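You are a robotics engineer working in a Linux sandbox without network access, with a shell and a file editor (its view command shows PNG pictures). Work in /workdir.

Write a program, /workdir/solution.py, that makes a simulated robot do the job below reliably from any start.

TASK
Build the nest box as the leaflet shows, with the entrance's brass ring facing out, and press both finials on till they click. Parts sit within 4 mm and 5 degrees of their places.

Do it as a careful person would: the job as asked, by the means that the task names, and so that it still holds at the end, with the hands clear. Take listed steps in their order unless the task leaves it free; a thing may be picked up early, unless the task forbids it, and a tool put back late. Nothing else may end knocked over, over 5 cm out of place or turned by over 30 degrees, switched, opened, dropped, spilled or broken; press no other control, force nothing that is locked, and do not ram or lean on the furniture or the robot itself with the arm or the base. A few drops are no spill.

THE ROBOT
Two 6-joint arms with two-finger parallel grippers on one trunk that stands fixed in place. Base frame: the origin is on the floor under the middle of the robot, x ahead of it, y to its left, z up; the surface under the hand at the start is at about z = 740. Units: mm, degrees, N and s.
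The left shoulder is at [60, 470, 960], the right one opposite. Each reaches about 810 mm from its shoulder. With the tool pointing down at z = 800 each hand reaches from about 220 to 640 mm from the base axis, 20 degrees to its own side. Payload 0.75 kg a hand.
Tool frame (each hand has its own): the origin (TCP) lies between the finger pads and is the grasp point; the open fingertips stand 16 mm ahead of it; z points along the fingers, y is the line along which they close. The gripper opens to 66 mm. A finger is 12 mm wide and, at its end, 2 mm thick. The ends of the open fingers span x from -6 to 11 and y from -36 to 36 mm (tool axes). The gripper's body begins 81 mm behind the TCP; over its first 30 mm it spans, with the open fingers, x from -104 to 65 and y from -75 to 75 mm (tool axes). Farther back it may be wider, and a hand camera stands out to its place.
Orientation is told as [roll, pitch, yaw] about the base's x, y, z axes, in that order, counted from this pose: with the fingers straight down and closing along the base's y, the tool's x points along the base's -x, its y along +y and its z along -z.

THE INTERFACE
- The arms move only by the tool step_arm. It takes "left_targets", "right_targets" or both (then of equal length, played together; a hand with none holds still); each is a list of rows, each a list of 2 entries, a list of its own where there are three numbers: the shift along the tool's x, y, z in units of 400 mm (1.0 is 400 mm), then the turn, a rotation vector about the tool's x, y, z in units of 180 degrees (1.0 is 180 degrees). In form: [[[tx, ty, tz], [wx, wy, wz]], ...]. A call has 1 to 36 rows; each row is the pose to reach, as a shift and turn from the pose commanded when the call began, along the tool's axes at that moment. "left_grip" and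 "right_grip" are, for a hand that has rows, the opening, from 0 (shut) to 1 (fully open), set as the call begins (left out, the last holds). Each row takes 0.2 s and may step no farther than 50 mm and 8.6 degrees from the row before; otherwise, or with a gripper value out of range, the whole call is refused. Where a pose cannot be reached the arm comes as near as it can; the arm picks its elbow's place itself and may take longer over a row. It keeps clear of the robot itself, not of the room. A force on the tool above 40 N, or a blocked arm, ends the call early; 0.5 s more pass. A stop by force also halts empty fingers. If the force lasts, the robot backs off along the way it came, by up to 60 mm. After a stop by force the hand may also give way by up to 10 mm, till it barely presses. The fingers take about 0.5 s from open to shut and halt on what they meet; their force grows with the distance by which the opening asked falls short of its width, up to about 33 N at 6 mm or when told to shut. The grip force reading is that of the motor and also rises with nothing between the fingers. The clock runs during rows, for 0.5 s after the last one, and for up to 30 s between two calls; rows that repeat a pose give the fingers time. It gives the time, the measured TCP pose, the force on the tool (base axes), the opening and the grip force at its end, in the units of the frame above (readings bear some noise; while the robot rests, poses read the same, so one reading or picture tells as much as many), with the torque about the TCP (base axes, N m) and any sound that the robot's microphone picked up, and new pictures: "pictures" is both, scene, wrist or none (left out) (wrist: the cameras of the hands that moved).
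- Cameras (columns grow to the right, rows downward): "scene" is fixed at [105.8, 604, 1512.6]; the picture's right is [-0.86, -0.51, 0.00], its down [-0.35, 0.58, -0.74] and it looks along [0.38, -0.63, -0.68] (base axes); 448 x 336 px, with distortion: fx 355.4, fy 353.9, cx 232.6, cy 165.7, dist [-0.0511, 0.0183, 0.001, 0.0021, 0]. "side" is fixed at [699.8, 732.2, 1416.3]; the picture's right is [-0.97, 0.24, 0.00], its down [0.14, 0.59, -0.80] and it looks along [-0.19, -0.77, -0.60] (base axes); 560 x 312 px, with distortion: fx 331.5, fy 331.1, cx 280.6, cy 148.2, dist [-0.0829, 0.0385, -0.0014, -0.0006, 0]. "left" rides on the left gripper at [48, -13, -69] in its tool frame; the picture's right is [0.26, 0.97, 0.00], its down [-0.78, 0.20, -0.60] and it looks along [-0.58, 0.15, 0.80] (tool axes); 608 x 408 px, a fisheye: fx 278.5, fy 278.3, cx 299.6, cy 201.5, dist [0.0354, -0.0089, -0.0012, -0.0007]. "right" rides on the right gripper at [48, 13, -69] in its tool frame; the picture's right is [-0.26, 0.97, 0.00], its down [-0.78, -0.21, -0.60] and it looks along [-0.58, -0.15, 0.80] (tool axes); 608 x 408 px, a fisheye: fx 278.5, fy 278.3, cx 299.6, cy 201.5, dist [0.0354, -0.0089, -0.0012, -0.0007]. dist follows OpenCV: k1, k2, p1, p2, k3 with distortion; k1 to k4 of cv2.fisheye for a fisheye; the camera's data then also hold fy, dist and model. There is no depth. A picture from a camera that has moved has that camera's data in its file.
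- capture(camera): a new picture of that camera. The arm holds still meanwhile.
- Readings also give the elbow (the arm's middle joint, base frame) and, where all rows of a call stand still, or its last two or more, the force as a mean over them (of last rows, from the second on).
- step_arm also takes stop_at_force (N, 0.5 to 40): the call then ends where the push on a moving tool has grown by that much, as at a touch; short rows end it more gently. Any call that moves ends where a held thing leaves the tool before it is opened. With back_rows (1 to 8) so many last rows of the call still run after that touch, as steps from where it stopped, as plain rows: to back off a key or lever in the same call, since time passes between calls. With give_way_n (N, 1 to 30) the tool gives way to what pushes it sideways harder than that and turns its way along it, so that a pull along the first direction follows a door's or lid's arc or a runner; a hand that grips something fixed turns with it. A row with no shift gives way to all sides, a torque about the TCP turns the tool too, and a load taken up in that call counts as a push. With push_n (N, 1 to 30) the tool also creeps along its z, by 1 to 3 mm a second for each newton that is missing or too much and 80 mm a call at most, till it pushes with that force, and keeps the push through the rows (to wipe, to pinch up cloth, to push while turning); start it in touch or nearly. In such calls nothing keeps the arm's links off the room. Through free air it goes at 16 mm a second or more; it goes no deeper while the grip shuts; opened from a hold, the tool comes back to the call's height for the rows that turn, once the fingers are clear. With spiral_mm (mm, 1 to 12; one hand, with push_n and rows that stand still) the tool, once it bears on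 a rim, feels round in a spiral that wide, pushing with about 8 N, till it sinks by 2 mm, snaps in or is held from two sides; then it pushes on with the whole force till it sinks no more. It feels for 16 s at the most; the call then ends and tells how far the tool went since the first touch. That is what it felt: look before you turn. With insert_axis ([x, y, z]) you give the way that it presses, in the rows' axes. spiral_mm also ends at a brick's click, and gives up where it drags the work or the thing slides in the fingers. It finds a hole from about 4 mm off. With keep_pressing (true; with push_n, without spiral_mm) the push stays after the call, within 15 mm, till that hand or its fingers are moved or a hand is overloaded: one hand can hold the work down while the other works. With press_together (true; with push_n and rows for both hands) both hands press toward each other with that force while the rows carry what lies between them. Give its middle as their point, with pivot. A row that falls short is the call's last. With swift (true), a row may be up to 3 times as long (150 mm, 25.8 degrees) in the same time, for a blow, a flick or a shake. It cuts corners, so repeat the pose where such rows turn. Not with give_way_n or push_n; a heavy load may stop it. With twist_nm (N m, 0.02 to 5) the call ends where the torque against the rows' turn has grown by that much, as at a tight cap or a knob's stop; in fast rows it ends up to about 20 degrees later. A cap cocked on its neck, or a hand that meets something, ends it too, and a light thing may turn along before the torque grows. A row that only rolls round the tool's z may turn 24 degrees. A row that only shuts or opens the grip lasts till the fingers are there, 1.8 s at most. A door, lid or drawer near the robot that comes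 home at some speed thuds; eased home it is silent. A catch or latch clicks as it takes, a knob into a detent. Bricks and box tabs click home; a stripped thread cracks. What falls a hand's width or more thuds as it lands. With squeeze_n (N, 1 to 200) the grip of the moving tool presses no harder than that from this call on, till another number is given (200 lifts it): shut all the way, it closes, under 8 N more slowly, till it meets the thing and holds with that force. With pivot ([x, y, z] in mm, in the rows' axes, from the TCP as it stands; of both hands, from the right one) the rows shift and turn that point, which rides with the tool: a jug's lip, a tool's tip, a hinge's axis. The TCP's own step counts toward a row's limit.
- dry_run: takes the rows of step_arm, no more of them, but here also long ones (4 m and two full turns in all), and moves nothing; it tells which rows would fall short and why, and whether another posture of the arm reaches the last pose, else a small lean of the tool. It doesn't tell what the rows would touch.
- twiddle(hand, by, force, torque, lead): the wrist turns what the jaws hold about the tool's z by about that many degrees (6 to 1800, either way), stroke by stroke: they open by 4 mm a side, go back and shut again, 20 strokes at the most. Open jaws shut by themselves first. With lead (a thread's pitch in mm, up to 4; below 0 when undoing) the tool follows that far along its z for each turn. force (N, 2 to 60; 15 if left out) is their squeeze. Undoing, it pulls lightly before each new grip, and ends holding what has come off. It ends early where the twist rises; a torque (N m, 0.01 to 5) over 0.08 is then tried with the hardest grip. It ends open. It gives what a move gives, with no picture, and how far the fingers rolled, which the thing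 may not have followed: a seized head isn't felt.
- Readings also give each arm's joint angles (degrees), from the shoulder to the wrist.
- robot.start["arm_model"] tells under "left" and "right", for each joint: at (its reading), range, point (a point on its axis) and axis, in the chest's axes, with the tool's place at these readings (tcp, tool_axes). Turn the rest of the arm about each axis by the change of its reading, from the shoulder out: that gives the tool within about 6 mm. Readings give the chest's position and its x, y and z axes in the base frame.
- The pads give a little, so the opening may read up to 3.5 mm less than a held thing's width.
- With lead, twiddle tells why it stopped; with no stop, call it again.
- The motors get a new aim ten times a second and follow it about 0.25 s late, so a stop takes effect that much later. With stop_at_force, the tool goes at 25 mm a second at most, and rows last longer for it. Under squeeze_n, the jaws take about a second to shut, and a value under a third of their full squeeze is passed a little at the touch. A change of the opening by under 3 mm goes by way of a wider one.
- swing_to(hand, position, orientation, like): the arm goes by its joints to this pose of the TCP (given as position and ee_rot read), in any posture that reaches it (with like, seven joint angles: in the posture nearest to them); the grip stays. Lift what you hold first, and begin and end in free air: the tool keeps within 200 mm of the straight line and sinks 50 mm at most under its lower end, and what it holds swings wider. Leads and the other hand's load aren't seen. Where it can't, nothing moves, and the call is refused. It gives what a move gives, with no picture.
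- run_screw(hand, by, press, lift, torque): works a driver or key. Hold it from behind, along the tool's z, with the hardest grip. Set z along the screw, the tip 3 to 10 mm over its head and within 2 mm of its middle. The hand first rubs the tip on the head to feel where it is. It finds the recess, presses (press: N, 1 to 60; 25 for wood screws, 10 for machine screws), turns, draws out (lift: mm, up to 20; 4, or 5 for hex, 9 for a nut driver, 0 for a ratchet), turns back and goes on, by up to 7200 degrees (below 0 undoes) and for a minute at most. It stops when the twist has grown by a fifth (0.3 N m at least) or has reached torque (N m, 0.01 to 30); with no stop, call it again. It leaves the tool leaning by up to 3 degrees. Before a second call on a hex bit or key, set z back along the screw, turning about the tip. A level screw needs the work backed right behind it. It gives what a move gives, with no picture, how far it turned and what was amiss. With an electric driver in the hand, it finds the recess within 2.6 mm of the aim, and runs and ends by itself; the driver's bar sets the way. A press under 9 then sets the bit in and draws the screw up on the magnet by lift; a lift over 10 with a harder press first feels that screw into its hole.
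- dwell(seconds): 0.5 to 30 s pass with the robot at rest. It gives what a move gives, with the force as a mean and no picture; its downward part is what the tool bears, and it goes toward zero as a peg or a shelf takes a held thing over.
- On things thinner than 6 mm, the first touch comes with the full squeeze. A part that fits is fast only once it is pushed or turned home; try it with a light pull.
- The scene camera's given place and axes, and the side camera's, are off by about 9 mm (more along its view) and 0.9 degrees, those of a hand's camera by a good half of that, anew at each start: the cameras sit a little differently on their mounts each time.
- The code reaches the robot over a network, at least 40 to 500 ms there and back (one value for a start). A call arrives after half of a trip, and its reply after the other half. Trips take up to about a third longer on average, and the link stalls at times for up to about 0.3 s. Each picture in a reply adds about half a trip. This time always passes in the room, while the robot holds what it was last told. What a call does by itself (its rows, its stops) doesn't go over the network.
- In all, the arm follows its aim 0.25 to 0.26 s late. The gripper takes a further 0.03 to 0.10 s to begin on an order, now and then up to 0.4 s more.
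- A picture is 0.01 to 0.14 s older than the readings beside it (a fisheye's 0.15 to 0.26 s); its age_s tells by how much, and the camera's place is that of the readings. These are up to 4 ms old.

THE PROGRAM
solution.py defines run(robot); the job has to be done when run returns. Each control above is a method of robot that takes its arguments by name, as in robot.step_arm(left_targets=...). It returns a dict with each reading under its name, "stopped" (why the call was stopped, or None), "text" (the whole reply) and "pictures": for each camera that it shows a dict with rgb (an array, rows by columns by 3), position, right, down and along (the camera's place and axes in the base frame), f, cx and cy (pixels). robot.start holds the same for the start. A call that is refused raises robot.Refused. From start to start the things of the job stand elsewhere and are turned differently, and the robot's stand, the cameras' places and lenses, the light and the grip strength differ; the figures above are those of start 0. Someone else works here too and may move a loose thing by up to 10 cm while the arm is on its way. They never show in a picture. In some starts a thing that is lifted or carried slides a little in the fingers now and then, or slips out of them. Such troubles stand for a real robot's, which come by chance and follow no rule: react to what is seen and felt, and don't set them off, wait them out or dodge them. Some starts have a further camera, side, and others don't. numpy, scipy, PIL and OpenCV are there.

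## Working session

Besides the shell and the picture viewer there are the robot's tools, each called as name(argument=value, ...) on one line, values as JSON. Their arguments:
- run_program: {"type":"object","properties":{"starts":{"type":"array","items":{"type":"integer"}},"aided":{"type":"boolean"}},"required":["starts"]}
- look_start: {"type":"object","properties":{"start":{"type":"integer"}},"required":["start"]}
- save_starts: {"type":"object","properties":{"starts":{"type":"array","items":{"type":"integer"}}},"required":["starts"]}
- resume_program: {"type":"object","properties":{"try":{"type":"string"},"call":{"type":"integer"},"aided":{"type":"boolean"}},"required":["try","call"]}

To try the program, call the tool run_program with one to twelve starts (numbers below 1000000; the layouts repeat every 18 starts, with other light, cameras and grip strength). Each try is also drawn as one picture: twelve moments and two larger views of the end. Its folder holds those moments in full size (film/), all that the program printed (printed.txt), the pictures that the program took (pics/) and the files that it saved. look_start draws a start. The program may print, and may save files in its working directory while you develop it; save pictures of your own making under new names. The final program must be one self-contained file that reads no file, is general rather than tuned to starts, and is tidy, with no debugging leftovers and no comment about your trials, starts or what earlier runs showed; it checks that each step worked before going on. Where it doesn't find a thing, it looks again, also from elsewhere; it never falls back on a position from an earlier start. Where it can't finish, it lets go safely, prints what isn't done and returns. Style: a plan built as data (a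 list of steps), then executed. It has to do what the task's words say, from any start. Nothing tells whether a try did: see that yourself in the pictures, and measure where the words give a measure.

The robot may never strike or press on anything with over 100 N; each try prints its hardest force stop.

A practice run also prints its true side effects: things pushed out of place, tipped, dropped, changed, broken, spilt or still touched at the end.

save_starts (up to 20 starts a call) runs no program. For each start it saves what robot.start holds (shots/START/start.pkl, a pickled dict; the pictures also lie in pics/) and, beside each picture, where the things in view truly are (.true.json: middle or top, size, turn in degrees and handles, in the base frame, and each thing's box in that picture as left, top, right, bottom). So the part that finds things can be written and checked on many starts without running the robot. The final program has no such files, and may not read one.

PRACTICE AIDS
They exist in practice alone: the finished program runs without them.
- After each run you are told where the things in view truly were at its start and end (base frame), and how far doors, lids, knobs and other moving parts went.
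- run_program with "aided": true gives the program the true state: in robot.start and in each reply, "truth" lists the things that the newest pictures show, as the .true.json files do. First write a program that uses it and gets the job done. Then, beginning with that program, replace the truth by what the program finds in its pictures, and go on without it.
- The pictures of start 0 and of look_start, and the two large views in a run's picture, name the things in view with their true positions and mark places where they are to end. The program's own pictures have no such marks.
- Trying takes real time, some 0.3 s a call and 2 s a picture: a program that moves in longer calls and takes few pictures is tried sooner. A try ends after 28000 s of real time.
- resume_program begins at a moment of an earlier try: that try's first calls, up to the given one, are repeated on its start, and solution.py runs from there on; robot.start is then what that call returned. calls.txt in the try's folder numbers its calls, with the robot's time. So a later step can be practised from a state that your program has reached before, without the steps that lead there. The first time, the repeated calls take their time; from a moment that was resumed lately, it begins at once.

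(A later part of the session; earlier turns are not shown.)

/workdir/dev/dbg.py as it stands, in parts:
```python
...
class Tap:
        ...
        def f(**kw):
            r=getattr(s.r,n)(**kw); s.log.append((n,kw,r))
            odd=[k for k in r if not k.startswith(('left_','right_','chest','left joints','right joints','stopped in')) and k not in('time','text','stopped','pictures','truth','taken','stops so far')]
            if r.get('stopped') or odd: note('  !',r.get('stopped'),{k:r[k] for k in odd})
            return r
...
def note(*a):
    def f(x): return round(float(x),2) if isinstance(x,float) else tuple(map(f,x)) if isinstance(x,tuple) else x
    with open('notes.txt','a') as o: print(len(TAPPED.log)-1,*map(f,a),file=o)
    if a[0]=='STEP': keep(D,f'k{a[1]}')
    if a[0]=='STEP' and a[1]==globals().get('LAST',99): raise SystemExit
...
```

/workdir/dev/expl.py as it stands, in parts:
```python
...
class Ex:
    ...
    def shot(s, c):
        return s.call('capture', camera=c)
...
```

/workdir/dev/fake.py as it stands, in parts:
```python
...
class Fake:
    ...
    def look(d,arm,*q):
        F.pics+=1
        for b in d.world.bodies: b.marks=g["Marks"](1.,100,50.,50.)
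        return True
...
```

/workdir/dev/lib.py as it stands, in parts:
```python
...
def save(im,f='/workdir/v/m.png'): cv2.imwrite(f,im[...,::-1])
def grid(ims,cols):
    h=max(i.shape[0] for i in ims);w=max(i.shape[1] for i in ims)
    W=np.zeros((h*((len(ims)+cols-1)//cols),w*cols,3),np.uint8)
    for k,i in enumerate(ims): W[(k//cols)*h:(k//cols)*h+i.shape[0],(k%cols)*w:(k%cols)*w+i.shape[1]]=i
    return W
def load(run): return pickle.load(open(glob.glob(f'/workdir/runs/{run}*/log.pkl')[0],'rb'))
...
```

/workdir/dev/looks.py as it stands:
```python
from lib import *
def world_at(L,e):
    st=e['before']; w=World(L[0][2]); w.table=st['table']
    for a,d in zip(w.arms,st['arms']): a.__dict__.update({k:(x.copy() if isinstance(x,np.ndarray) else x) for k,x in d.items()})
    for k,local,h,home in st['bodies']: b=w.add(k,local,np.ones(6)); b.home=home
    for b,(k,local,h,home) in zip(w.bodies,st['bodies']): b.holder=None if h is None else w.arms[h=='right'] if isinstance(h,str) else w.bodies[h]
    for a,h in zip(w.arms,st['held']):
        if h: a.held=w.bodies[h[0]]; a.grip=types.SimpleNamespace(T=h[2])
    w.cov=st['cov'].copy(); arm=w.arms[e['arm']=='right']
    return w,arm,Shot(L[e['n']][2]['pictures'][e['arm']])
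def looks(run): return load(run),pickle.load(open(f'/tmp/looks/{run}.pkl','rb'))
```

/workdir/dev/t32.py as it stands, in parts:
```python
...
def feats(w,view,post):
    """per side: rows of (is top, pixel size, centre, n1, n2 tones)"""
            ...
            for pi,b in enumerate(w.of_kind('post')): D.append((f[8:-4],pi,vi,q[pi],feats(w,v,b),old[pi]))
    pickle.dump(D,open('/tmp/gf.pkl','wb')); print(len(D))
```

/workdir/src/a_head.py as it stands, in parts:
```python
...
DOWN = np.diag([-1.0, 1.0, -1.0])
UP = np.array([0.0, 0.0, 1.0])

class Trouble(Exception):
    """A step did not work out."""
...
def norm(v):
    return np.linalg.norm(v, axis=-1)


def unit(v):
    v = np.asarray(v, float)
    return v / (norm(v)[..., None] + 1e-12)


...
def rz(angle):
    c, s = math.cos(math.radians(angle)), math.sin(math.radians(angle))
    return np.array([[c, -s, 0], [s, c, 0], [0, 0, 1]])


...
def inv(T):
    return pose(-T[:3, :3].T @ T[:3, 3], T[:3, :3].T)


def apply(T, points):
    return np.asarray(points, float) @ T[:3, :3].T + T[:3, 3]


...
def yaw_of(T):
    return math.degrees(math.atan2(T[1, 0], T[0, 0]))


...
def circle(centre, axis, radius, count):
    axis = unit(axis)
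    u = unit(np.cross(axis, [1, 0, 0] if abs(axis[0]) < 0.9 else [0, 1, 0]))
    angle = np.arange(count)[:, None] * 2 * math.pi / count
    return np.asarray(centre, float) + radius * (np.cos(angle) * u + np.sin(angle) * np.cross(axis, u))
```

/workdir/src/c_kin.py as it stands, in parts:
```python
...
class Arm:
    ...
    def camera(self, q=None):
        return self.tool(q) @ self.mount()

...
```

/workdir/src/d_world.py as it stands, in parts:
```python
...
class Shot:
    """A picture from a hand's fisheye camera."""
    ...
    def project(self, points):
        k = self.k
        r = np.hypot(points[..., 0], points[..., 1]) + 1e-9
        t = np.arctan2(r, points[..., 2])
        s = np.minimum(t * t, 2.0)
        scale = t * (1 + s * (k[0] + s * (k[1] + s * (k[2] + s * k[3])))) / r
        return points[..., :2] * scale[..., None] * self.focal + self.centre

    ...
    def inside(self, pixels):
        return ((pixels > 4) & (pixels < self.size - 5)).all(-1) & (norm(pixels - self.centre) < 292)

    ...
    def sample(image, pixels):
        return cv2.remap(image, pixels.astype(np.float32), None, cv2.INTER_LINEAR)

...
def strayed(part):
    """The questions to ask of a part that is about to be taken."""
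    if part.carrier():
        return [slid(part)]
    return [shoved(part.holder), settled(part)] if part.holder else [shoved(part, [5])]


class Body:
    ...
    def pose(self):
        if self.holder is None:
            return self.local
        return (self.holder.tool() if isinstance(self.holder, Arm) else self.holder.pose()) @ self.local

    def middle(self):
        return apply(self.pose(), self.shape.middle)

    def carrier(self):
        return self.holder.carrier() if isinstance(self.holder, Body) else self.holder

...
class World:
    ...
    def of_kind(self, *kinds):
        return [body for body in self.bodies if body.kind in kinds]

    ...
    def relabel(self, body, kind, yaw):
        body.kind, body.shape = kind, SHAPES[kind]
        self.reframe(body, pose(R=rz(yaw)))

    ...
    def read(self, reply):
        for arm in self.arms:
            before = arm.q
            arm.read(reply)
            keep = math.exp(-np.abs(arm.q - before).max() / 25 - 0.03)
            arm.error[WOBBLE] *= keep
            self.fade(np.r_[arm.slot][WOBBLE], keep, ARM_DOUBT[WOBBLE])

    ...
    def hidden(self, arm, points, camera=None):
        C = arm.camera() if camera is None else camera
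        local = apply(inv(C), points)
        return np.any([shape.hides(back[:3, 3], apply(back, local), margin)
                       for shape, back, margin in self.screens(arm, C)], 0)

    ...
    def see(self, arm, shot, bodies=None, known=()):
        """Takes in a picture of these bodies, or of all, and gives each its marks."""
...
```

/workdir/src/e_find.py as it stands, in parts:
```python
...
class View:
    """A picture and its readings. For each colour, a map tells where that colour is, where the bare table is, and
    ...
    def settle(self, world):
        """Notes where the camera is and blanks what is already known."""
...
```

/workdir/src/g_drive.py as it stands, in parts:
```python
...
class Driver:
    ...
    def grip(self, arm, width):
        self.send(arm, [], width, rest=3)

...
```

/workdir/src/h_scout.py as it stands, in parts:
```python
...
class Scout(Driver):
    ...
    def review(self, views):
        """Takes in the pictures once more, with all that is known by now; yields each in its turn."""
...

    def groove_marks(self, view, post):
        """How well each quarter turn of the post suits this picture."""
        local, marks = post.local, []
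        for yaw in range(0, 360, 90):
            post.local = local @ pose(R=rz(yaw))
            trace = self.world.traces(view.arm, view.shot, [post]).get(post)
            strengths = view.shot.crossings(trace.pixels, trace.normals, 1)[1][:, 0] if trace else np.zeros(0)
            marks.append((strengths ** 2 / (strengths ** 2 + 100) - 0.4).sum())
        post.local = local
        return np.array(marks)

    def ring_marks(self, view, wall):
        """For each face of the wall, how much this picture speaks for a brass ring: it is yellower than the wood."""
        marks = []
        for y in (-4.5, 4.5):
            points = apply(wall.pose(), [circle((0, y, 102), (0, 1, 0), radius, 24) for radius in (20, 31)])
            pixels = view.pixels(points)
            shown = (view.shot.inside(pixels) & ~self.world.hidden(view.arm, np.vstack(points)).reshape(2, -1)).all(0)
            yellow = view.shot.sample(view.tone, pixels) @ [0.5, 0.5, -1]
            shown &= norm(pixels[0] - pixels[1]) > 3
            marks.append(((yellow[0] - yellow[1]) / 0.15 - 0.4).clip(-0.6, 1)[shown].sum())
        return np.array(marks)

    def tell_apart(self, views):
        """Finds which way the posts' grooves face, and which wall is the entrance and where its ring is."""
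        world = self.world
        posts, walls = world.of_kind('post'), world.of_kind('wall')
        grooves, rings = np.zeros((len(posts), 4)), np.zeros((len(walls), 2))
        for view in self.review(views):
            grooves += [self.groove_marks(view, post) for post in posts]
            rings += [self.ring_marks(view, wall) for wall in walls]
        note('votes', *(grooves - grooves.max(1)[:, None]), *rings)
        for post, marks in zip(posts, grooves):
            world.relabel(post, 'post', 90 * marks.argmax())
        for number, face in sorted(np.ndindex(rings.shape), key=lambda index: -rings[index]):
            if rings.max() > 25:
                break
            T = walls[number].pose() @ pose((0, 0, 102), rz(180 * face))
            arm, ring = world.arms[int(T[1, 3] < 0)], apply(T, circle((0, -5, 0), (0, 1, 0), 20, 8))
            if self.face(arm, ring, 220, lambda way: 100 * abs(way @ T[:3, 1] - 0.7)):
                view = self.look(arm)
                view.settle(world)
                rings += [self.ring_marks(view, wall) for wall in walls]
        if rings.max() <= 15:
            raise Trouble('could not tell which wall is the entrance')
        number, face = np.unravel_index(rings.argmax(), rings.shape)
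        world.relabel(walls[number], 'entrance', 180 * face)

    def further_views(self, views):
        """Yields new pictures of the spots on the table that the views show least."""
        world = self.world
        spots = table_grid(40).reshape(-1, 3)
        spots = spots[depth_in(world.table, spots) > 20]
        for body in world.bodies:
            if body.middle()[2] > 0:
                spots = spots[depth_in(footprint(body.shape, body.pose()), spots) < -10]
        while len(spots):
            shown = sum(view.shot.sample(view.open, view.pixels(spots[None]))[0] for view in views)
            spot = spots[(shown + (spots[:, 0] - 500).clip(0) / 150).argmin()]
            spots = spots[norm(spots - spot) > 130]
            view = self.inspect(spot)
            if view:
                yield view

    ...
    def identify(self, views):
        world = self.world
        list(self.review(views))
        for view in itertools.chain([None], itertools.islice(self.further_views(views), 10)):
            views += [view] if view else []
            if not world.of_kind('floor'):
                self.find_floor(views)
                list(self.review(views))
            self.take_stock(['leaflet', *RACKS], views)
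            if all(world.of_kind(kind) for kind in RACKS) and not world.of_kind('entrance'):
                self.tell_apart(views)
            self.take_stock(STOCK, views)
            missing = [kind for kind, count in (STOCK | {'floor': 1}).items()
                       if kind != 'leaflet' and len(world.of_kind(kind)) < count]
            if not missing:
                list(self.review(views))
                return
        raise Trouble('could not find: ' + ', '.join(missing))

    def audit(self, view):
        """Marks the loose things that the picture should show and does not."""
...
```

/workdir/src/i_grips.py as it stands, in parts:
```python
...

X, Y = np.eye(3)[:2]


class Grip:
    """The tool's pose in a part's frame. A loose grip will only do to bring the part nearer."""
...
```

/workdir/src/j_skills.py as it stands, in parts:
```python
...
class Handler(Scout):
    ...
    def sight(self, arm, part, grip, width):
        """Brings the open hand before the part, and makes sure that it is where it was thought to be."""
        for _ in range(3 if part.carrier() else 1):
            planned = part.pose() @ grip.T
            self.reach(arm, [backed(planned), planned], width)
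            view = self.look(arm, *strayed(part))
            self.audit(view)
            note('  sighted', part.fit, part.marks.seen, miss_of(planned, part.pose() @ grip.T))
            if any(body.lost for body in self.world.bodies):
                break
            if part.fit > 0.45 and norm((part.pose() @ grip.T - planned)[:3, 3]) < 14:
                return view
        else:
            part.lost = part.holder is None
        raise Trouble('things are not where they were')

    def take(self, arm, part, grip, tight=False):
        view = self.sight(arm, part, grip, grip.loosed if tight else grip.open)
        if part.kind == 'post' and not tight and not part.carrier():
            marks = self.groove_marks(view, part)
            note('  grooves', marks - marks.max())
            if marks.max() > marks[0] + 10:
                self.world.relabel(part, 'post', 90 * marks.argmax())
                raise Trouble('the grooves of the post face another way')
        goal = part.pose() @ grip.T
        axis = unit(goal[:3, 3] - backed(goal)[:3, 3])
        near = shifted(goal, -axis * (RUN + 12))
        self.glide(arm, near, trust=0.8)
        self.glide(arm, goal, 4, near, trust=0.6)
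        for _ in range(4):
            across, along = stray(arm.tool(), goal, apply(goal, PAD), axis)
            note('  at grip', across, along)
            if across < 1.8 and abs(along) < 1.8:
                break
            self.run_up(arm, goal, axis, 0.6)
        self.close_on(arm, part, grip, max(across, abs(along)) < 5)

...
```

```bash
cd /workdir/dev; python t32.py; cat > t34.py <<'EOF'
from t32 import *
D=pickle.load(open('/tmp/gf.pkl','rb')); V=collections.defaultdict(dict)
for run,pi,vi,q,F,old in D:
    m=[]
    for s,(ok,size,tone,way) in enumerate(F):
        l=tone.mean(2); n=np.minimum(l[:,0],l[:,4]); dark=n-l[:,1:4].mean(1)
        m.append((((dark/0.3).clip(0,1)-0.35)*np.r_[4,4,np.ones(len(l)-2)]*(ok&(size>6))).sum())
    V[run,pi][vi]=np.roll(m,-q)
def margin(x): m=sum(x.values()); v=m+np.roll(m,-1); return v[0]-v[1:].max()
ims=[]
for key in sorted(V,key=lambda k:margin(V[k]))[:5]:
    print(key,round(margin(V[key]),1),{k:v.round(1).tolist() for k,v in V[key].items() if np.abs(v).max()>0})
    S=pickle.load(open(f'/tmp/sv/{key[0]}.pkl','rb'))
    for vi in sorted(V[key],key=lambda k:-np.abs(V[key][k]).sum())[:5]:
        w,name,pic,q,_=S[vi]; arm=w.arms[name=='right']; shot=Shot(pic); b=w.of_kind('post')[key[1]]
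        c=shot.project(apply(inv(arm.camera())@b.pose(),[0,0,105])).astype(int).clip(0,[607,407])
        im=np.pad(shot.rgb,((50,50),(50,50),(0,0)))[c[1]:c[1]+100,c[0]:c[0]+100]; im=cv2.resize(((im/255.)**.6*255).astype(np.uint8),None,fx=2.5,fy=2.5,interpolation=cv2.INTER_CUBIC)
        cv2.circle(im,(125,125),2,(0,255,0),-1); cv2.putText(im,str(vi),(4,14),0,.5,(255,255,0),1); ims.append(im)
save(grid(ims,5))
EOF
python t34.py
```

```text
1000
('019_start60', 3) 4.3 {1: [1.8, 0.0, -2.8, 0.1], 3: [1.9, 0.0, -2.8, 0.4], 5: [4.5, 0.0, -6.2, -2.5], 7: [11.6, -2.7, -1.9, -4.7], 8: [0.0, 0.4, -1.7, 0.0]}
('019_start69', 3) 7.3 {1: [0.0, 0.0, -6.6, 0.0], 3: [0.0, 0.0, -6.6, 0.0], 5: [5.2, 0.0, -6.6, -1.6], 6: [11.8, -0.0, -2.3, -5.7], 7: [0.0, 0.0, -1.0, 0.0]}
('019_start65', 2) 7.7 {1: [0.0, 5.2, -0.9, -6.5], 3: [0.0, 5.2, -1.0, -6.6], 5: [0.0, 2.2, -0.7, -2.8], 6: [0.0, 0.0, -0.6, 0.0], 7: [1.7, -2.6, -2.8, -6.3]}
('019_start63', 1) 8.5 {0: [0.0, 5.2, -2.8, -6.6], 1: [0.0, 5.2, -0.5, -5.1], 3: [0.0, 5.2, -0.4, -5.1], 5: [0.0, 11.2, 0.0, 0.0], 6: [-2.8, 9.9, -6.2, -2.7], 9: [0.0, 0.0, -1.3, -1.8]}
('019_start61', 3) 9.6 {1: [1.9, 0.0, -2.8, -1.2], 3: [2.2, 0.0, -2.8, -1.6], 5: [5.2, 0.0, -6.2, -0.3], 7: [12.1, 0.8, -2.8, -5.6], 8: [0.0, 0.0, -2.0, 0.0]}
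```

View /workdir/v/m.png

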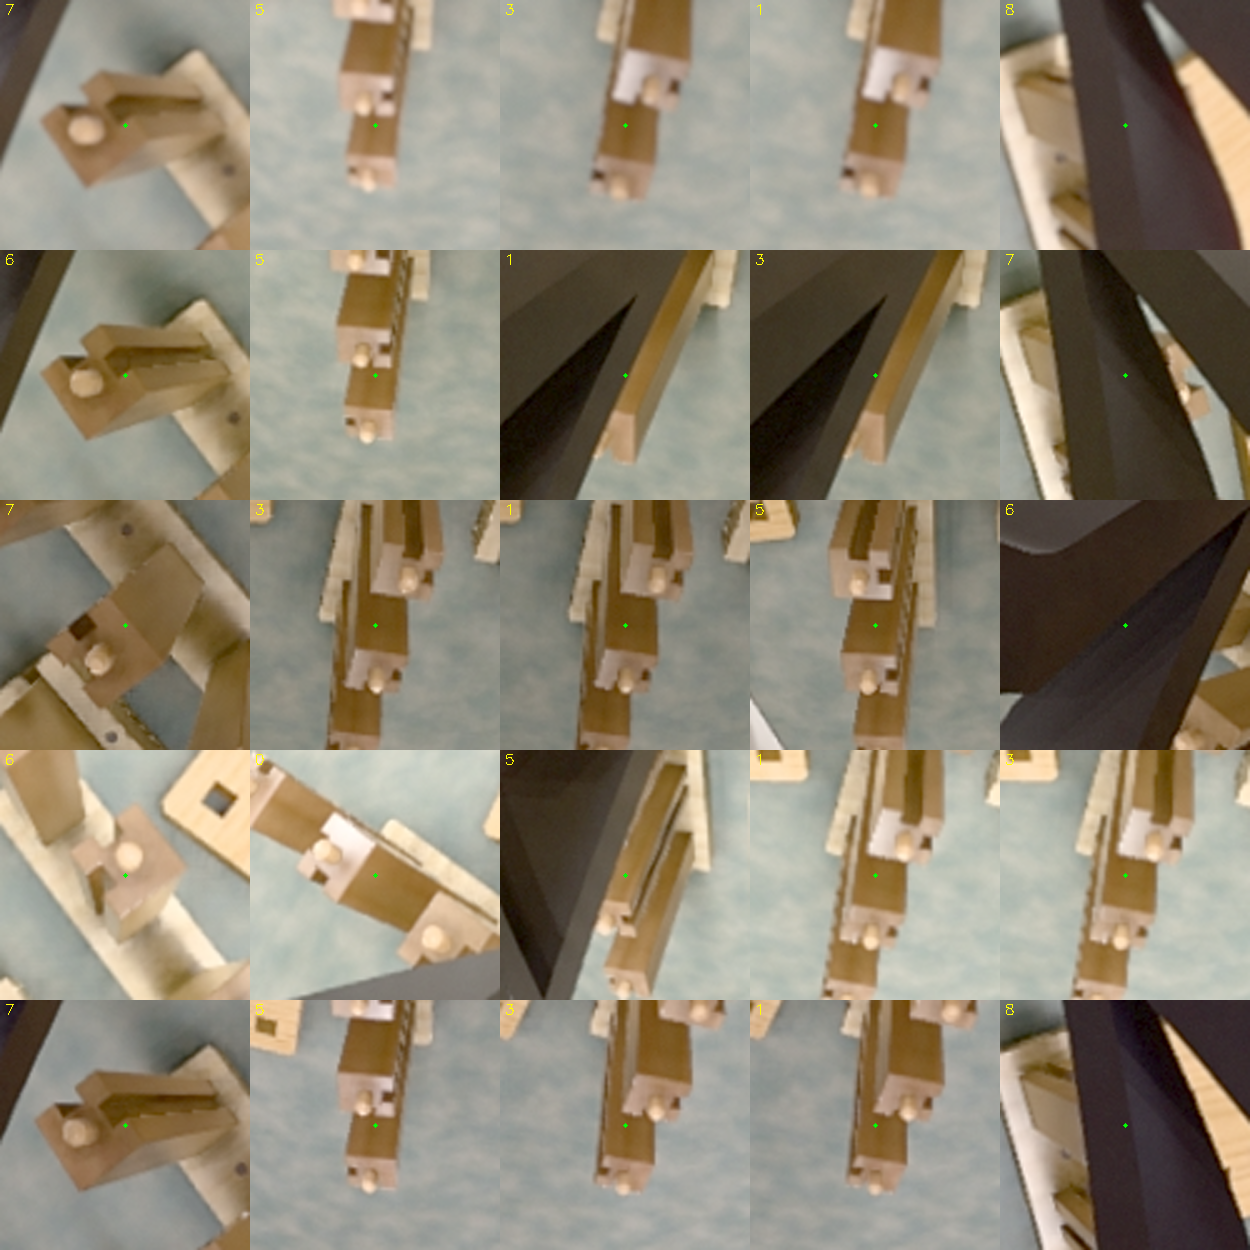

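```bash
cd /workdir/dev; cat > t35.py <<'EOF'
from t32 import *
D=[]
for run in [f[11:-4] for f in sorted(glob.glob('/tmp/looks/*.pkl'))]:
    L,E=looks(run)
    for k,e in enumerate(E):
        if e['why'][0]=='take' and len(e['qs'])==2 and e['before']['bodies'][e['qs'][1][1]][0]=='post':
            w,arm,shot=world_at(L,e); i=e['qs'][1][1]; b=w.bodies[i]; w.see(arm,shot)
            v=View(arm,shot,None); v.back=inv(arm.camera()).astype(np.float32)
            tr=min([t for t in L[e['n']][2]['truth'] if 'post' in t['name']],key=lambda t:norm(b.middle()-t['centre']))
            q=round((tr['yaw']-yaw_of(b.pose()))/90)%4
            if q: print(run,e['n'],q)
            D.append((run,k,0,q,feats(w,v,b),np.zeros(4)))
pickle.dump(D,open('/tmp/gt.pkl','wb')); print(len(D))
EOF
python t35.py; cat > t33.py <<'EOF'
import pickle,numpy as np,collections,sys
np.set_printoptions(precision=1,suppress=True,linewidth=200)
for f in('/tmp/gf.pkl','/tmp/gt.pkl'):
 D=pickle.load(open(f,'rb'))
 for top,mode,full,base in ((4,'max',.3,.35),(4,'max',.4,.4),(4,'hue',.4,.4),(4,'hue',.5,.4),(4,'mix',.4,.4),(4,'mix',.5,.35),(6,'mix',.4,.4)):
  V=collections.defaultdict(lambda:np.zeros(4)); O=collections.defaultdict(lambda:np.zeros(4)); single=[]
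  for run,pi,vi,q,F,old in D:
    m=[]
    for s,(ok,size,tone,way) in enumerate(F):
        d=tone[:,1:4].mean(1)[:,None]-tone[:,[0,4]]
        if mode=='max': c=np.abs(d).max(2).min(1)
        else: c=(np.abs(d.mean(2))+2*np.abs(d[...,0]-d[...,1])).min(1)
        if mode=='mix': c[2:]=(-d.mean(2)).min(1)[2:]
        m.append((((c/full).clip(0,1)-base)*np.r_[top,top,np.ones(len(c)-2)]*(ok&(size>6))).sum())
    m=np.array(m); v=np.roll(m+np.roll(m,-1),-q); V[run,pi]+=v; O[run,pi]+=np.roll(old,-q); single.append(v[0]-v[1:].max())
  print(top,mode,full,base,'new',np.sort([v[0]-v[1:].max() for v in V.values()])[:10],'single',np.sort(single)[:8])
 print('old',np.sort([v[0]-v[1:].max() for v in O.values()])[:10],len(O))
EOF
python t33.py
```

```text
4 max 0.3 0.35 new [-2.1 -0.3  0.8  2.3  4.   4.7  5.5  5.6  6.8  7.3] single [-7.8 -6.7 -6.4 -5.3 -4.8 -4.2 -3.7 -3.5]
4 max 0.4 0.4 new [ 4.6  7.   8.   8.1  8.2  8.4  9.   9.7 10.6 10.9] single [-4.6 -4.  -3.9 -3.6 -3.3 -2.1 -1.7 -1.6]
4 hue 0.4 0.4 new [ 4.4  7.8  7.9  8.6  8.9  9.4  9.4  9.9 10.1 10.6] single [-4.2 -3.7 -2.9 -2.1 -1.9 -1.7 -1.  -0.8]
4 hue 0.5 0.4 new [ 7.1  9.5  9.9 10.  11.  11.5 11.5 11.7 11.9 12.3] single [-3.8 -2.7 -2.2 -1.2 -1.1 -1.  -1.  -1. ]
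4 mix 0.4 0.4 new [ 8.5  8.9  8.9  9.1 11.  11.1 11.2 11.3 11.7 12.4] single [-3.6 -3.6 -3.6 -3.5 -3.4 -3.3 -3.3 -3.2]
4 mix 0.5 0.35 new [ 9.5  9.5  9.9  9.9 10.3 11.2 11.2 11.3 11.5 11.9] single [-3.9 -3.2 -3.1 -3.1 -3.1 -2.9 -2.9 -2.8]
6 mix 0.4 0.4 new [11.9 12.5 12.9 14.  14.2 14.3 14.6 14.7 15.8 16.6] single [-6.  -5.5 -3.6 -3.6 -3.5 -3.3 -3.3 -3.2]
old [ 3.   6.3  6.4 16.3 24.1 24.5 24.6 26.4 29.6 30.1] 100Traceback (most recent call last):
  File "/workdir/dev/t35.py", line 6, in <module>
    if e['why'][0]=='take' and len(e['qs'])==2 and e['before']['bodies'][e['qs'][1][1]][0]=='post':
                                   ~^^^^^^
KeyError: 'qs'
Traceback (most recent call last):
  File "/workdir/dev/t33.py", line 4, in <module>
    D=pickle.load(open(f,'rb'))
                  ~~~~^^^^^^^^
FileNotFoundError: [Errno 2] No such file or directory: '/tmp/gt.pkl'
```

```bash
cd /workdir/dev; ls /tmp/looks; sed -i "s#/tmp/looks/\*.pkl#/tmp/looks/019*.pkl#" t35.py; python t35.py; python t32.py; python t33.py; cat /tmp/b.txt | wc -l
```

```text
018_start39.pkl
018_start40.pkl
018_start41.pkl
018_start43.pkl
018_start49.pkl
018_start50.pkl
018_start56.pkl
019_start45.pkl
019_start50.pkl
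019_start60.pkl
019_start61.pkl
019_start62.pkl
019_start63.pkl
019_start66.pkl
019_start69.pkl
019_start71.pkl
a.txt
b.txt
r2.txt
r3.txt
019_start71 97 3
36
1360
4 max 0.3 0.35 new [-2.1 -0.7 -0.3  0.8  1.9  2.3  2.3  3.4  4.   4.3] single [-7.8 -6.7 -6.4 -6.2 -5.3 -4.8 -4.2 -4. ]
4 max 0.4 0.4 new [3.5 4.3 4.6 6.2 7.  8.  8.1 8.2 8.4 9. ] single [-4.6 -4.  -3.9 -3.9 -3.6 -3.3 -2.1 -1.7]
4 hue 0.4 0.4 new [4.2 4.3 4.4 6.  7.8 7.9 8.6 8.9 9.4 9.4] single [-4.2 -3.7 -3.5 -2.9 -2.1 -1.9 -1.7 -1.4]
4 hue 0.5 0.4 new [ 4.7  6.3  7.1  7.7  9.5  9.9 10.  10.6 11.  11.4] single [-3.8 -2.7 -2.2 -2.  -1.7 -1.2 -1.1 -1. ]
4 mix 0.4 0.4 new [ 5.8  6.   7.7  8.5  8.9  8.9  9.1 10.6 11.  11.1] single [-3.8 -3.6 -3.6 -3.6 -3.5 -3.4 -3.4 -3.3]
4 mix 0.5 0.35 new [ 5.2  6.9  8.8  9.5  9.5  9.6  9.9  9.9 10.3 11.1] single [-3.9 -3.4 -3.2 -3.1 -3.1 -3.1 -3.  -2.9]
6 mix 0.4 0.4 new [ 7.3  9.7 11.7 11.9 12.5 12.9 13.4 13.4 14.  14.2] single [-6.  -5.5 -5.  -3.8 -3.6 -3.6 -3.5 -3.4]
old [ 3.   6.3  6.4 14.5 16.3 18.9 19.  24.1 24.5 24.6] 136
4 max 0.3 0.35 new [-5.1 -4.6 -4.4 -3.5 -3.5 -2.7 -1.9 -1.9 -1.8 -1.2] single [-5.1 -4.6 -4.4 -3.5 -3.5 -2.7 -1.9 -1.9]
4 max 0.4 0.4 new [-3.7 -3.7 -3.5 -1.2 -1.  -0.9  0.2  0.3  0.5  0.9] single [-3.7 -3.7 -3.5 -1.2 -1.  -0.9  0.2  0.3]
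4 hue 0.4 0.4 new [-3.6 -3.6 -3.4 -1.  -0.5  0.4  0.4  0.9  1.3  1.5] single [-3.6 -3.6 -3.4 -1.  -0.5  0.4  0.4  0.9]
4 hue 0.5 0.4 new [-3.5 -3.2 -2.6  0.4  0.7  0.9  1.5  1.5  1.7  2.2] single [-3.5 -3.2 -2.6  0.4  0.7  0.9  1.5  1.5]
4 mix 0.4 0.4 new [-3.2 -2.8 -2.4  0.3  0.7  0.7  1.3  1.6  1.8  1.9] single [-3.2 -2.8 -2.4  0.3  0.7  0.7  1.3  1.6]
4 mix 0.5 0.35 new [-3.8 -3.  -2.7  0.5  0.8  0.9  1.5  1.5  1.6  2.1] single [-3.8 -3.  -2.7  0.5  0.8  0.9  1.5  1.5]
6 mix 0.4 0.4 new [-5.6 -5.2 -4.8 -1.7 -1.   0.4  0.7  0.8  1.9  2.8] single [-5.6 -5.2 -4.8 -1.7 -1.   0.4  0.7  0.8]
old [0. 0. 0. 0. 0. 0. 0. 0. 0. 0.] 36
34
```

```bash
cd /workdir/dev; cat > t36.py <<'EOF'
from t32 import *
D=pickle.load(open('/tmp/gt.pkl','rb')); R=[]
for run,k,vi,q,F,old in D:
    m=[]
    for s,(ok,size,tone,way) in enumerate(F):
        d=tone[:,1:4].mean(1)[:,None]-tone[:,[0,4]]; c=(np.abs(d.mean(2))+2*np.abs(d[...,0]-d[...,1])).min(1)
        m.append((((c/.5).clip(0,1)-.4)*np.r_[4,4,np.ones(len(c)-2)]*(ok&(size>6))).sum())
    m=np.array(m); v=np.roll(m+np.roll(m,-1),-q); R.append((v[0]-v[1:].max(),run,k,m,F))
ims=[]
for mg,run,k,m,F in sorted(R,key=lambda r:r[0])[:8]:
    L,E=looks(run); e=E[k]; w,arm,shot=world_at(L,e); b=w.bodies[e['qs'][1][1]]; w.see(arm,shot); print(run,e['n'],round(mg,1),m)
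    B=inv(arm.camera())@b.pose(); c=shot.project(apply(B,[0,0,125])).astype(int)
    im=np.pad(shot.rgb,((75,75),(75,75),(0,0)))[c[1]:c[1]+150,c[0]:c[0]+150]; im=cv2.resize(((im/255.)**.6*255).astype(np.uint8),None,fx=2.5,fy=2.5,interpolation=cv2.INTER_CUBIC)
    for s in range(4):
        rows=[(x,0,140.2) for x in (10.3,12)]+[(14.2,0,z) for z in range(10,136,12)]
        P=shot.project(apply(B@pose(R=rz(90*s)),np.array(rows)[:,None]+np.outer([-9.2,-2.4,0,2.4,9.2],[0,1,0])))
        for p in P[F[s][0]].reshape(-1,2): cv2.circle(im,((p-c+75.5)*2.5).astype(int),1,(0,255,0) if s<2 else (0,0,255),-1)
    ims.append(im)
save(grid(ims,4))
EOF
python t36.py
```

```text
019_start45 67 -3.5 [ 4.05  0.   -2.74  3.53]
019_start71 119 -3.2 [ 2.66  0.   -2.26  3.21]
019_start63 67 -2.6 [ 3.53  0.   -2.4   2.57]
019_start50 137 0.4 [ 0.    4.68 -4.69  4.32]
019_start60 156 0.7 [ 3.21  0.   -2.91 -0.7 ]
019_start69 133 0.9 [ 2.6   0.   -2.63 -0.86]
019_start66 79 1.5 [ 0.27  2.6  -1.2  -2.32]
019_start60 85 1.5 [-0.91  1.28 -2.42 -5.55]
```

View /workdir/v/m.png

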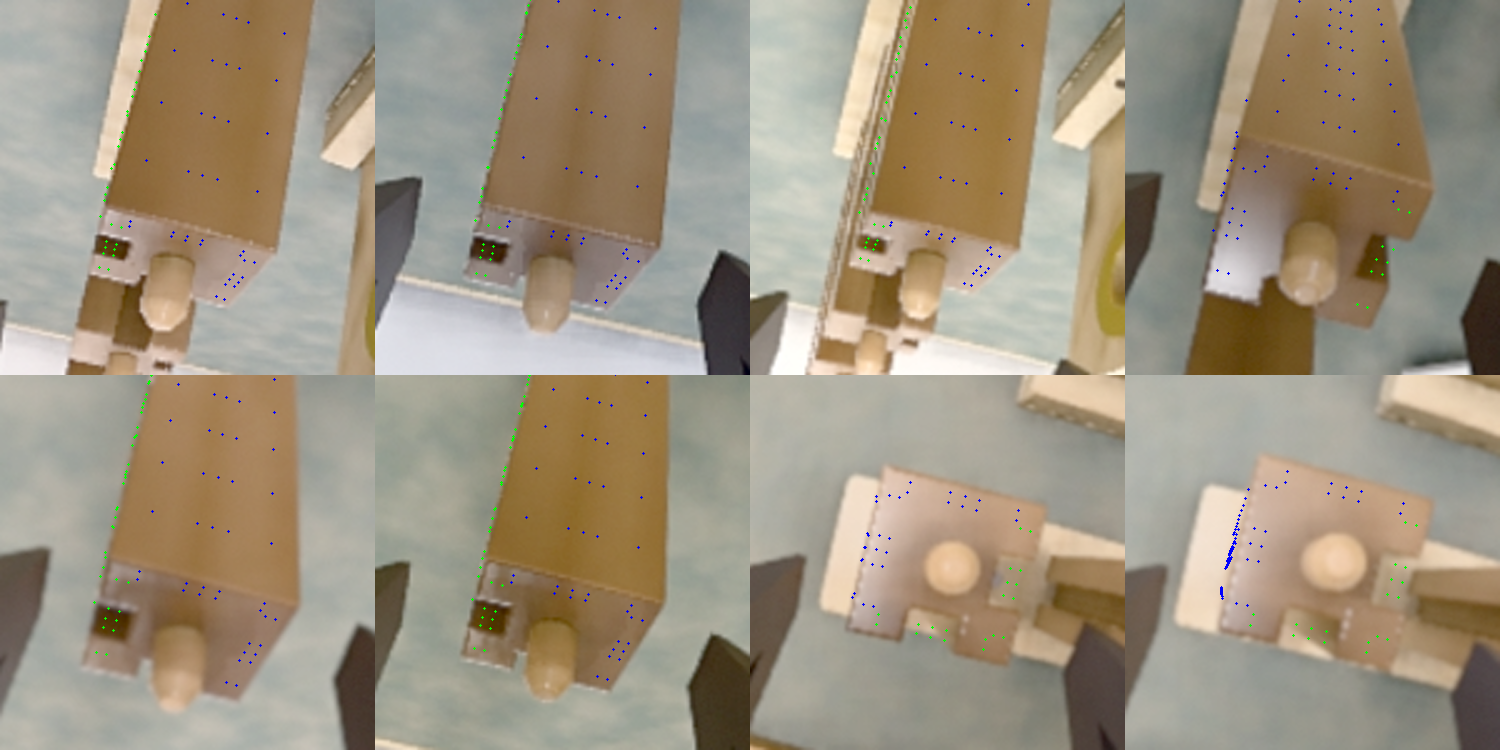

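```bash
cd /workdir/dev; cat > t33.py <<'EOF'
import pickle,numpy as np,collections,sys
np.set_printoptions(precision=1,suppress=True,linewidth=200)
for f in('/tmp/gf.pkl','/tmp/gt.pkl'):
 D=pickle.load(open(f,'rb'))
 for top,hue,full,base,graze in ((4,2,.4,.4,0),(4,2,.4,.4,.15),(4,3,.4,.4,.15),(4,3,.3,.4,.15),(4,3,.5,.3,.15),(2,3,.4,.4,.15),(4,0,.4,.4,.15)):
  V=collections.defaultdict(lambda:np.zeros(2)); single=[]
  for run,pi,vi,q,F,old in D:
    m=[]
    for s,(ok,size,tone,way) in enumerate(F):
        d=tone[:,1:4].mean(1)[:,None]-tone[:,[0,4]]
        c=(np.abs(d[...,0])+hue*np.abs(d[...,0]-d[...,1])).min(1)
        facing=np.r_[way[:2,2],way[2:,0]]>graze
        m.append((((c/full).clip(0,1)-base)*np.r_[top,top,np.ones(len(c)-2)]*(ok&(size>6)&facing)).sum())
    m=np.roll(m,-q); v=m[:2]-m[2:]; V[run,pi]+=v; single+=list(v)
  a=np.ravel(list(V.values()))
  print(top,hue,full,base,graze,'new',np.sort(a)[:10],np.median(a).round(1),'single',np.sort(single)[:8])
EOF
python t33.py
```

```text
4 2 0.4 0.4 0 new [ 5.   6.   6.3  7.1  7.4  9.1  9.2 10.8 11.4 11.4] 32.8 single [-3.6 -2.1 -2.  -1.  -1.  -1.  -0.9 -0.8]
4 2 0.4 0.4 0.15 new [ 5.   5.1  5.7  6.2  6.4  8.2  9.1 10.1 10.5 10.8] 31.1 single [-3.6 -2.1 -1.4 -1.  -0.8 -0.4 -0.3 -0.1]
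4 3 0.4 0.4 0.15 new [3.1 4.3 4.4 4.6 6.1 6.9 7.8 8.4 9.  9.5] 30.3 single [-4.1 -3.3 -2.6 -1.4 -1.3 -1.3 -1.2 -1.2]
4 3 0.3 0.4 0.15 new [0.4 0.7 2.  3.8 4.5 5.2 5.3 5.9 5.9 6. ] 28.3 single [-4.8 -4.4 -4.3 -4.  -2.8 -2.7 -2.6 -2.5]
4 3 0.5 0.3 0.15 new [1.9 2.7 3.  3.3 5.4 6.  6.9 7.7 8.3 8.4] 29.6 single [-4.8 -3.2 -2.3 -1.7 -1.3 -1.2 -1.1 -1.1]
2 3 0.4 0.4 0.15 new [2.3 2.4 3.1 3.1 3.7 4.8 4.9 5.  5.1 5.2] 20.1 single [-1.7 -1.7 -1.3 -1.3 -1.3 -1.2 -1.2 -1.2]
4 0 0.4 0.4 0.15 new [ 5.9  6.1  7.   8.6  8.9  9.6 10.4 10.6 10.9 11.6] 31.9 single [-2.2 -2.2 -1.5 -0.7 -0.3 -0.3 -0.3 -0.2]
4 2 0.4 0.4 0 new [-3.6 -3.1 -1.9  0.   0.   1.2  1.9  1.9  1.9  2.7] 5.8 single [-3.6 -3.1 -1.9  0.   0.   1.2  1.9  1.9]
4 2 0.4 0.4 0.15 new [-3.6 -3.1 -1.9  0.   0.   1.2  1.9  1.9  1.9  2.7] 5.5 single [-3.6 -3.1 -1.9  0.   0.   1.2  1.9  1.9]
4 3 0.4 0.4 0.15 new [-3.6 -3.4 -3.2 -0.2  0.   0.   0.4  0.5  1.4  1.6] 5.3 single [-3.6 -3.4 -3.2 -0.2  0.   0.   0.4  0.5]
4 3 0.3 0.4 0.15 new [-4.  -3.8 -3.6 -2.2 -1.3 -0.9 -0.6 -0.4  0.   0. ] 4.6 single [-4.  -3.8 -3.6 -2.2 -1.3 -0.9 -0.6 -0.4]
4 3 0.5 0.3 0.15 new [-4.7 -4.6 -3.4 -0.5 -0.   0.   0.   0.1  0.7  0.9] 5.5 single [-4.7 -4.6 -3.4 -0.5 -0.   0.   0.   0.1]
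2 3 0.4 0.4 0.15 new [-1.2 -1.  -0.9  0.   0.   1.2  1.2  1.4  1.4  1.6] 2.8 single [-1.2 -1.  -0.9  0.   0.   1.2  1.2  1.4]
4 0 0.4 0.4 0.15 new [-1.6 -1.2 -0.7 -0.3 -0.2 -0.1 -0.   0.   0.4  0.5] 5.8 single [-1.6 -1.2 -0.7 -0.3 -0.2 -0.1 -0.   0. ]
```

```bash
cd /workdir/src; python - <<'EOF'
import re
s=open('h_scout.py').read()
a=s.index('    def groove_marks'); b=s.index('    def ring_marks')
s=s[:a]+'''    def groove_marks(self, view, post):
        """For the post's x and y, how much this picture speaks for a groove on that side and not on the opposite one:
        the middle of a grooved side differs in tone from both its flanks."""
        rows = np.array([(10.3, 0, 140.2), (12, 0, 140.2)] + [(14.2, 0, z) for z in range(10, 136, 12)])
        marks = []
        for yaw in range(0, 360, 90):
            points = apply(post.pose() @ pose(R=rz(yaw)), rows[:, None] + np.outer([-9.2, 9.2, -2.4, 0, 2.4], Y))
            pixels = view.pixels(points)
            shown = view.shot.inside(pixels) & ~self.world.hidden(view.arm, np.vstack(points)).reshape(-1, 5)
            shown = shown.all(1) & (norm(pixels[:, 0] - pixels[:, 1]) > 6)
            tone = view.shot.sample(view.tone, pixels)[..., 0]
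            contrast = np.abs(tone[:, :2] - tone[:, 2:].mean(1, keepdims=True)).min(1)
            marks.append((np.minimum(contrast / 0.4, 1) - 0.4) @ (shown * np.where(rows[:, 2] > 140, 4, 1)))
        return np.subtract(marks[:2], marks[2:])

'''+s[b:]
a=s.index('    def tell_apart'); b=s.index('    def further_views')
s=s[:a]+'''    def close_view(self, points, side):
        """Yields a picture of the points from that side and above, if an arm can get there."""
        arm = self.world.arms[int(points.mean(0)[1] < 0)]
        if self.face(arm, points, 220, lambda way: 100 * abs(way @ side + 0.7)):
            view = self.look(arm)
            view.settle(self.world)
            yield view

    def find_grooves(self, views):
        """Finds which way each post's grooves face."""
        posts = self.world.of_kind('post')
        marks = sum(np.array([self.groove_marks(view, post) for post in posts]) for view in self.review(views))
        note('votes', *marks)
        for (number, axis), sign in itertools.product(np.ndindex(marks.shape), (1, -1)):
            if abs(marks[number, axis]) < 8:
                T = posts[number].pose() @ pose(R=rz(90 * axis))
                sign *= 1 if T[0, 0] < 0 else -1
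                for view in self.close_view(apply(T, [(15 * sign, 0, 110), (11 * sign, 0, 141)]), sign * T[:3, 0]):
                    marks += [self.groove_marks(view, post) for post in posts]
                    note('votes', *marks)
        for post, (x, y) in zip(posts, np.where(marks > 0, 1, -1)):
            self.world.relabel(post, 'post', math.degrees(math.atan2(y, x)) - 45)

    def find_entrance(self, views):
        """Finds which wall is the entrance, and which face its ring is on."""
        walls = self.world.of_kind('wall')
        marks = sum(np.array([self.ring_marks(view, wall) for wall in walls]) for view in self.review(views))
        for number, face in sorted(np.ndindex(marks.shape), key=lambda index: -marks[index]):
            if marks.max() < 25:
                T = walls[number].pose() @ pose((0, 0, 102), rz(180 * face))
                for view in self.close_view(apply(T, circle((0, -5, 0), Y, 20, 8)), -T[:3, 1]):
                    marks += [self.ring_marks(view, wall) for wall in walls]
        note('rings', *marks)
        if marks.max() <= 15:
            raise Trouble('could not tell which wall is the entrance')
        number, face = np.unravel_index(marks.argmax(), marks.shape)
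        self.world.relabel(walls[number], 'entrance', 180 * face)

'''+s[b:]
s=s.replace("                self.tell_apart(views)\n","                self.find_grooves(views)\n                self.find_entrance(views)\n")
open('h_scout.py','w').write(s)
s=open('j_skills.py').read()
a=s.index("        if part.kind == 'post' and not tight and not part.carrier():"); b=s.index("        goal = part.pose() @ grip.T\n        axis = unit(")
s=s[:a]+s[b:]
s=s.replace("        view = self.sight(arm, part, grip, grip.loosed","        self.sight(arm, part, grip, grip.loosed")
s=s.replace("""            view = self.look(arm, *strayed(part))
            self.audit(view)
""","""            self.audit(self.look(arm, *strayed(part)))
""").replace("                return view\n        else:\n            part.lost","                return\n        else:\n            part.lost")
open('j_skills.py','w').write(s)
s=open('i_grips.py').read()
s=s.replace("X, Y = np.eye(3)[:2]\n\n\n","\n",1)
open('i_grips.py','w').write(s)
s=open('a_head.py').read()
s=s.replace("UP = np.array([0.0, 0.0, 1.0])","X, Y, UP = np.eye(3)")
open('a_head.py','w').write(s)
EOF
head -8 i_grips.py; cat /tmp/a.txt | wc -l; ps aux | grep t29 | head -1; cat ../dev/fake.py | head -120
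```

```text
# ---------------------------------------------------------------- grips and places


class Grip:
    """The tool's pose in a part's frame. A loose grip will only do to bring the part nearer."""

    def __init__(self, T, width, price, loose, spare):
        self.T, self.width, self.price, self.loose = T, width, price, loose
49
agent     8881  0.0  0.0   4320  2664 ?        S    04:14   0:00 grep t29
from lib import *
import lib, shutil
class Fake:
    """kinematics only; pictures are blank"""
    class Refused(Exception): pass
    def __init__(s,k):
        s.start=pickle.load(open(f'/workdir/shots/{k}/start.pkl','rb')); s.w=World(s.start); s.t=0
        s.cmd={a.name:a.read_pose(s.start) for a in s.w.arms}; s.width={a.name:66. for a in s.w.arms}; s.pics=0
    def reply(s):
        from scipy.spatial.transform import Rotation as Rot
        r=dict(time=s.t,stopped=None,text='',pictures={})
        for a in s.w.arms:
            T=s.cmd[a.name]; q=a.solve_plain(T); n=a.name
            r.update({n+'_position':T[:3,3].tolist(),n+'_ee_rot':Rot.from_matrix(T[:3,:3]@DOWN).as_euler('xyz',degrees=True).tolist(),n+'_joint angles':np.insert(q,2,0).tolist(),n+'_gripper_width':s.width[n],n+'_force':[0,0,0],n+'_finger_force':0})
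        return r
    def step_arm(s,**kw):
        for n in s.cmd:
            if n+'_targets' in kw:
                B=s.cmd[n]; assert 1<=len(kw[n+'_targets'])<=36
                for t,w in kw[n+'_targets']:
                    T=B@pose(np.array(t)*400,turn(np.array(w)*180)); d=twist_of(inv(s.cmd[n])@T); assert norm(d[:3])<50 and norm(d[3:])<8.6; s.cmd[n]=T; s.t+=.2
                if n+'_grip' in kw: s.width[n]=kw[n+'_grip']*66 or s.want
        s.t+=.8; return s.reply()
def setup(k,F):
    g={}; exec(compile(open('/workdir/solution.py').read(),'solution.py','exec'),g); g['FRICTION']*=0; g['STIFFNESS']*=1e4
    def look(d,arm,*q):
        F.pics+=1
        for b in d.world.bodies: b.marks=g["Marks"](1.,100,50.,50.)
        return True
    B=g['Builder']; B.look=look; B.audit=lambda *a:None; co=B.close_on
    def close_on(d,arm,part,grip,there=True): F.want=grip.width-1; co(d,arm,part,grip,there)
    B.close_on=close_on
    def survey(d):
        w=d.world; f=f'/workdir/dev/found{k}.pkl'; ts=truth_scene(pickle.load(open('/workdir/dev/truths.pkl','rb'))[k]); rnd=np.random.default_rng(int(os.environ.get('SEED',0)))
        x=[T for kind,T in ts if kind=='post rack'][0][0,3]-222; w.table=np.array([[x,-560],[x+600,-560],[x+600,650],[x,650]],np.float32)
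        if os.path.exists(f): ts=[t for t in ts if t[0]!='finial']+[t for t in pickle.load(open(f,'rb')) if t[0] in('finial','leaflet')]
        off=rnd.normal(size=3)*[5,5,0]*(os.environ.get('SEED','0')!='0'); w.table=w.table+off[:2].astype(np.float32)
        for kind,T in ts: w.add(kind,shifted(T,off),ON_TABLE)
        f=d.floor; f.local=pose(f.local[:3,3],rz((yaw_of(f.local)+45)%90-45))
        if len(w.of_kind('finial'))<2: del g['PLAN'][-2]
        for a in w.arms: d.park(a)
    g['PLAN'][0]=('survey',survey); return g
if __name__=='__main__':
    k=int(sys.argv[1]); D='/tmp/fk/start%d'%k; shutil.rmtree(D,True); os.makedirs(D); os.chdir(D); F=Fake(k)
    setup(k,F)['run'](F); print('pics',F.pics)
```

```bash
cd /workdir/src; python - <<'EOF'
s=open('h_scout.py').read()
a=s.index("        for (number, axis), sign in itertools"); b=s.index("        for post, (x, y) in zip(posts")
s=s[:a]+'''        for number, axis in np.ndindex(marks.shape):
            sides = [posts[number].pose() @ pose(R=rz(90 * axis + half)) for half in (0, 180)]
            for T in sorted(sides, key=lambda T: T[0, 0]):
                if abs(marks[number, axis]) < 8:
                    for view in self.close_view(apply(T, [(15, 0, 110), (11, 0, 141)]), T[:3, 0]):
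                        marks += [self.groove_marks(view, post) for post in posts]
                        note('votes', *marks)
'''+s[b:]
open('h_scout.py','w').write(s)
EOF
cat /tmp/a.txt
```

```text
71 228 hold_look slid entrance gain 2.5 sought 55 d 2.0 fit 0.82>0.85 dz -1.1>-1.1
71 234 watch slid entrance gain 2.6 sought 40 d 2.5 fit 0.89>0.92 dz 0.3>1.0
71 238 hold_look slid entrance gain 2.7 sought 40 d 3.2 fit 0.83>0.87 dz -1.0>-1.2
71 490 watch slid entrance gain 2.8 sought 45 d 2.0 fit 0.85>0.86 dz -1.0>-0.9
71 553 watch slid entrance gain 15.6 sought 46 d 2.2 fit 0.87>0.88 dz 1.1>0.5
50 195 watch slid wall gain 7.5 sought 18 d 5.7 fit 0.68>1.00 dz 5.5>0.3
50 207 hold_look slid wall gain 2.1 sought 14 d 20.3 fit 0.83>0.97 dz 1.6>-1.0
50 287 hold_look slid entrance gain 1.8 sought 62 d 3.9 fit 0.65>0.68 dz -2.4>-1.8
50 317 hold_look slid perch gain 3.4 sought 25 d 2.9 fit 0.75>0.86 dz 0.8>2.1
50 321 hold_look slid perch gain 1.7 sought 26 d 2.4 fit 0.73>0.81 dz -0.1>-1.2
50 417 take slid roof gain 3.8 sought 17 d 8.9 fit 0.65>0.95 dz -0.5>-0.6
50 500 watch slid finial gain 3.9 sought 29 d 2.0 fit 0.69>0.80 dz 15.5>15.6
60 219 hold_look slid wall gain 3.4 sought 21 d 5.5 fit 0.67>0.87 dz -1.2>-1.0
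60 424 stays settled roof gain 5.7 sought 11 d 3.3 fit 0.61>0.84 dz 1.8>-0.4
60 438 take slid roof gain 1.9 sought 16 d 11.1 fit 0.70>0.94 dz -0.3>-0.4
60 471 inspect shoved ridge gain 21.5 sought 30 d 49.5 fit 0.05>0.95 dz 0.0>0.0
60 507 watch slid ridge gain 7.8 sought 15 d 8.5 fit 0.32>1.00 dz -1.2>-8.9
60 525 watch slid finial gain 3.2 sought 14 d 2.3 fit 0.79>0.85 dz 264.5>264.0
60 550 watch slid finial gain 7.5 sought 34 d 3.1 fit 0.51>0.75 dz 0.9>1.5
62 158 watch slid post gain 3.6 sought 34 d 2.8 fit 0.67>0.75 dz 0.7>-0.9
62 206 watch slid post gain 3.1 sought 24 d 3.7 fit 0.73>0.85 dz 0.8>-0.1
62 230 watch slid wall gain 1.5 sought 12 d 4.1 fit 0.82>0.91 dz 0.1>1.3
62 505 take slid ridge gain 1.3 sought 31 d 2.1 fit 0.91>0.92 dz -0.2>-0.2
66 48 take shoved perch gain 18.9 sought 31 d 3.7 fit 0.19>0.91 dz 0.6>0.6
66 56 hold_look slid perch gain 3.2 sought 26 d 2.4 fit 0.60>0.71 dz 0.2>1.3
66 155 watch slid post gain 5.1 sought 12 d 7.9 fit 0.77>0.98 dz -0.3>-2.9
66 287 watch slid wall gain 2.7 sought 19 d 3.1 fit 0.50>0.61 dz 0.2>0.7
66 348 hold_look slid perch gain 1.0 sought 27 d 2.6 fit 0.76>0.79 dz 1.0>2.0
66 359 watch shoved floor gain 43.1 sought 116 d 8.7 fit 0.52>0.84 dz -0.0>-0.0
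66 480 take slid roof gain 2.8 sought 14 d 14.6 fit 0.68>0.91 dz -0.4>-0.7
66 489 hold_look slid roof gain 3.0 sought 18 d 13.0 fit 0.73>0.99 dz -5.1>-0.9
66 579 watch slid finial gain 4.0 sought 21 d 2.4 fit 0.73>0.93 dz 0.0>0.9
63 283 hold_look slid entrance gain 17.9 sought 29 d 3.5 fit 0.74>0.93 dz -2.3>-0.1
63 289 watch slid entrance gain 4.0 sought 11 d 30.3 fit 0.91>0.90 dz 0.1>-27.4
63 292 hold_look slid entrance gain 10.9 sought 17 d 40.5 fit 0.60>0.91 dz -36.3>0.7
61 178 watch slid post gain 1.9 sought 2 d 11.1 fit 0.65>0.78 dz -0.5>9.7
61 398 hold_look slid roof gain 1.2 sought 19 d 7.0 fit 0.90>1.00 dz -0.0>0.7
61 435 hold_look slid ridge gain 11.2 sought 29 d 26.6 fit 0.61>0.86 dz -11.5>1.7
61 437 take slid ridge gain 13.9 sought 27 d 26.7 fit 0.39>0.89 dz -13.3>0.6
61 440 hold_look slid ridge gain 11.3 sought 30 d 18.8 fit 0.66>0.83 dz -11.6>-2.3
61 457 hold_look slid ridge gain 6.8 sought 29 d 28.9 fit 0.63>0.80 dz -14.0>0.0
61 459 take slid ridge gain 27.7 sought 39 d 24.9 fit 0.25>0.91 dz -12.3>0.4
61 462 hold_look slid ridge gain 6.4 sought 29 d 12.0 fit 0.69>0.77 dz -10.4>-4.4
61 479 hold_look slid ridge gain 7.4 sought 27 d 28.5 fit 0.76>0.83 dz -13.3>0.6
61 481 take slid ridge gain 29.0 sought 42 d 15.4 fit 0.19>0.86 dz -5.5>1.1
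61 507 watch slid ridge gain 1.8 sought 27 d 2.7 fit 0.66>0.85 dz 0.8>1.2
61 551 watch slid finial gain 3.2 sought 18 d 2.5 fit 0.78>0.84 dz 14.1>14.9
69 275 hold_look slid perch gain 2.0 sought 27 d 2.6 fit 0.78>0.84 dz 1.8>2.6
69 499 watch slid finial gain 5.8 sought 30 d 2.3 fit 0.76>0.96 dz 11.7>12.7
```

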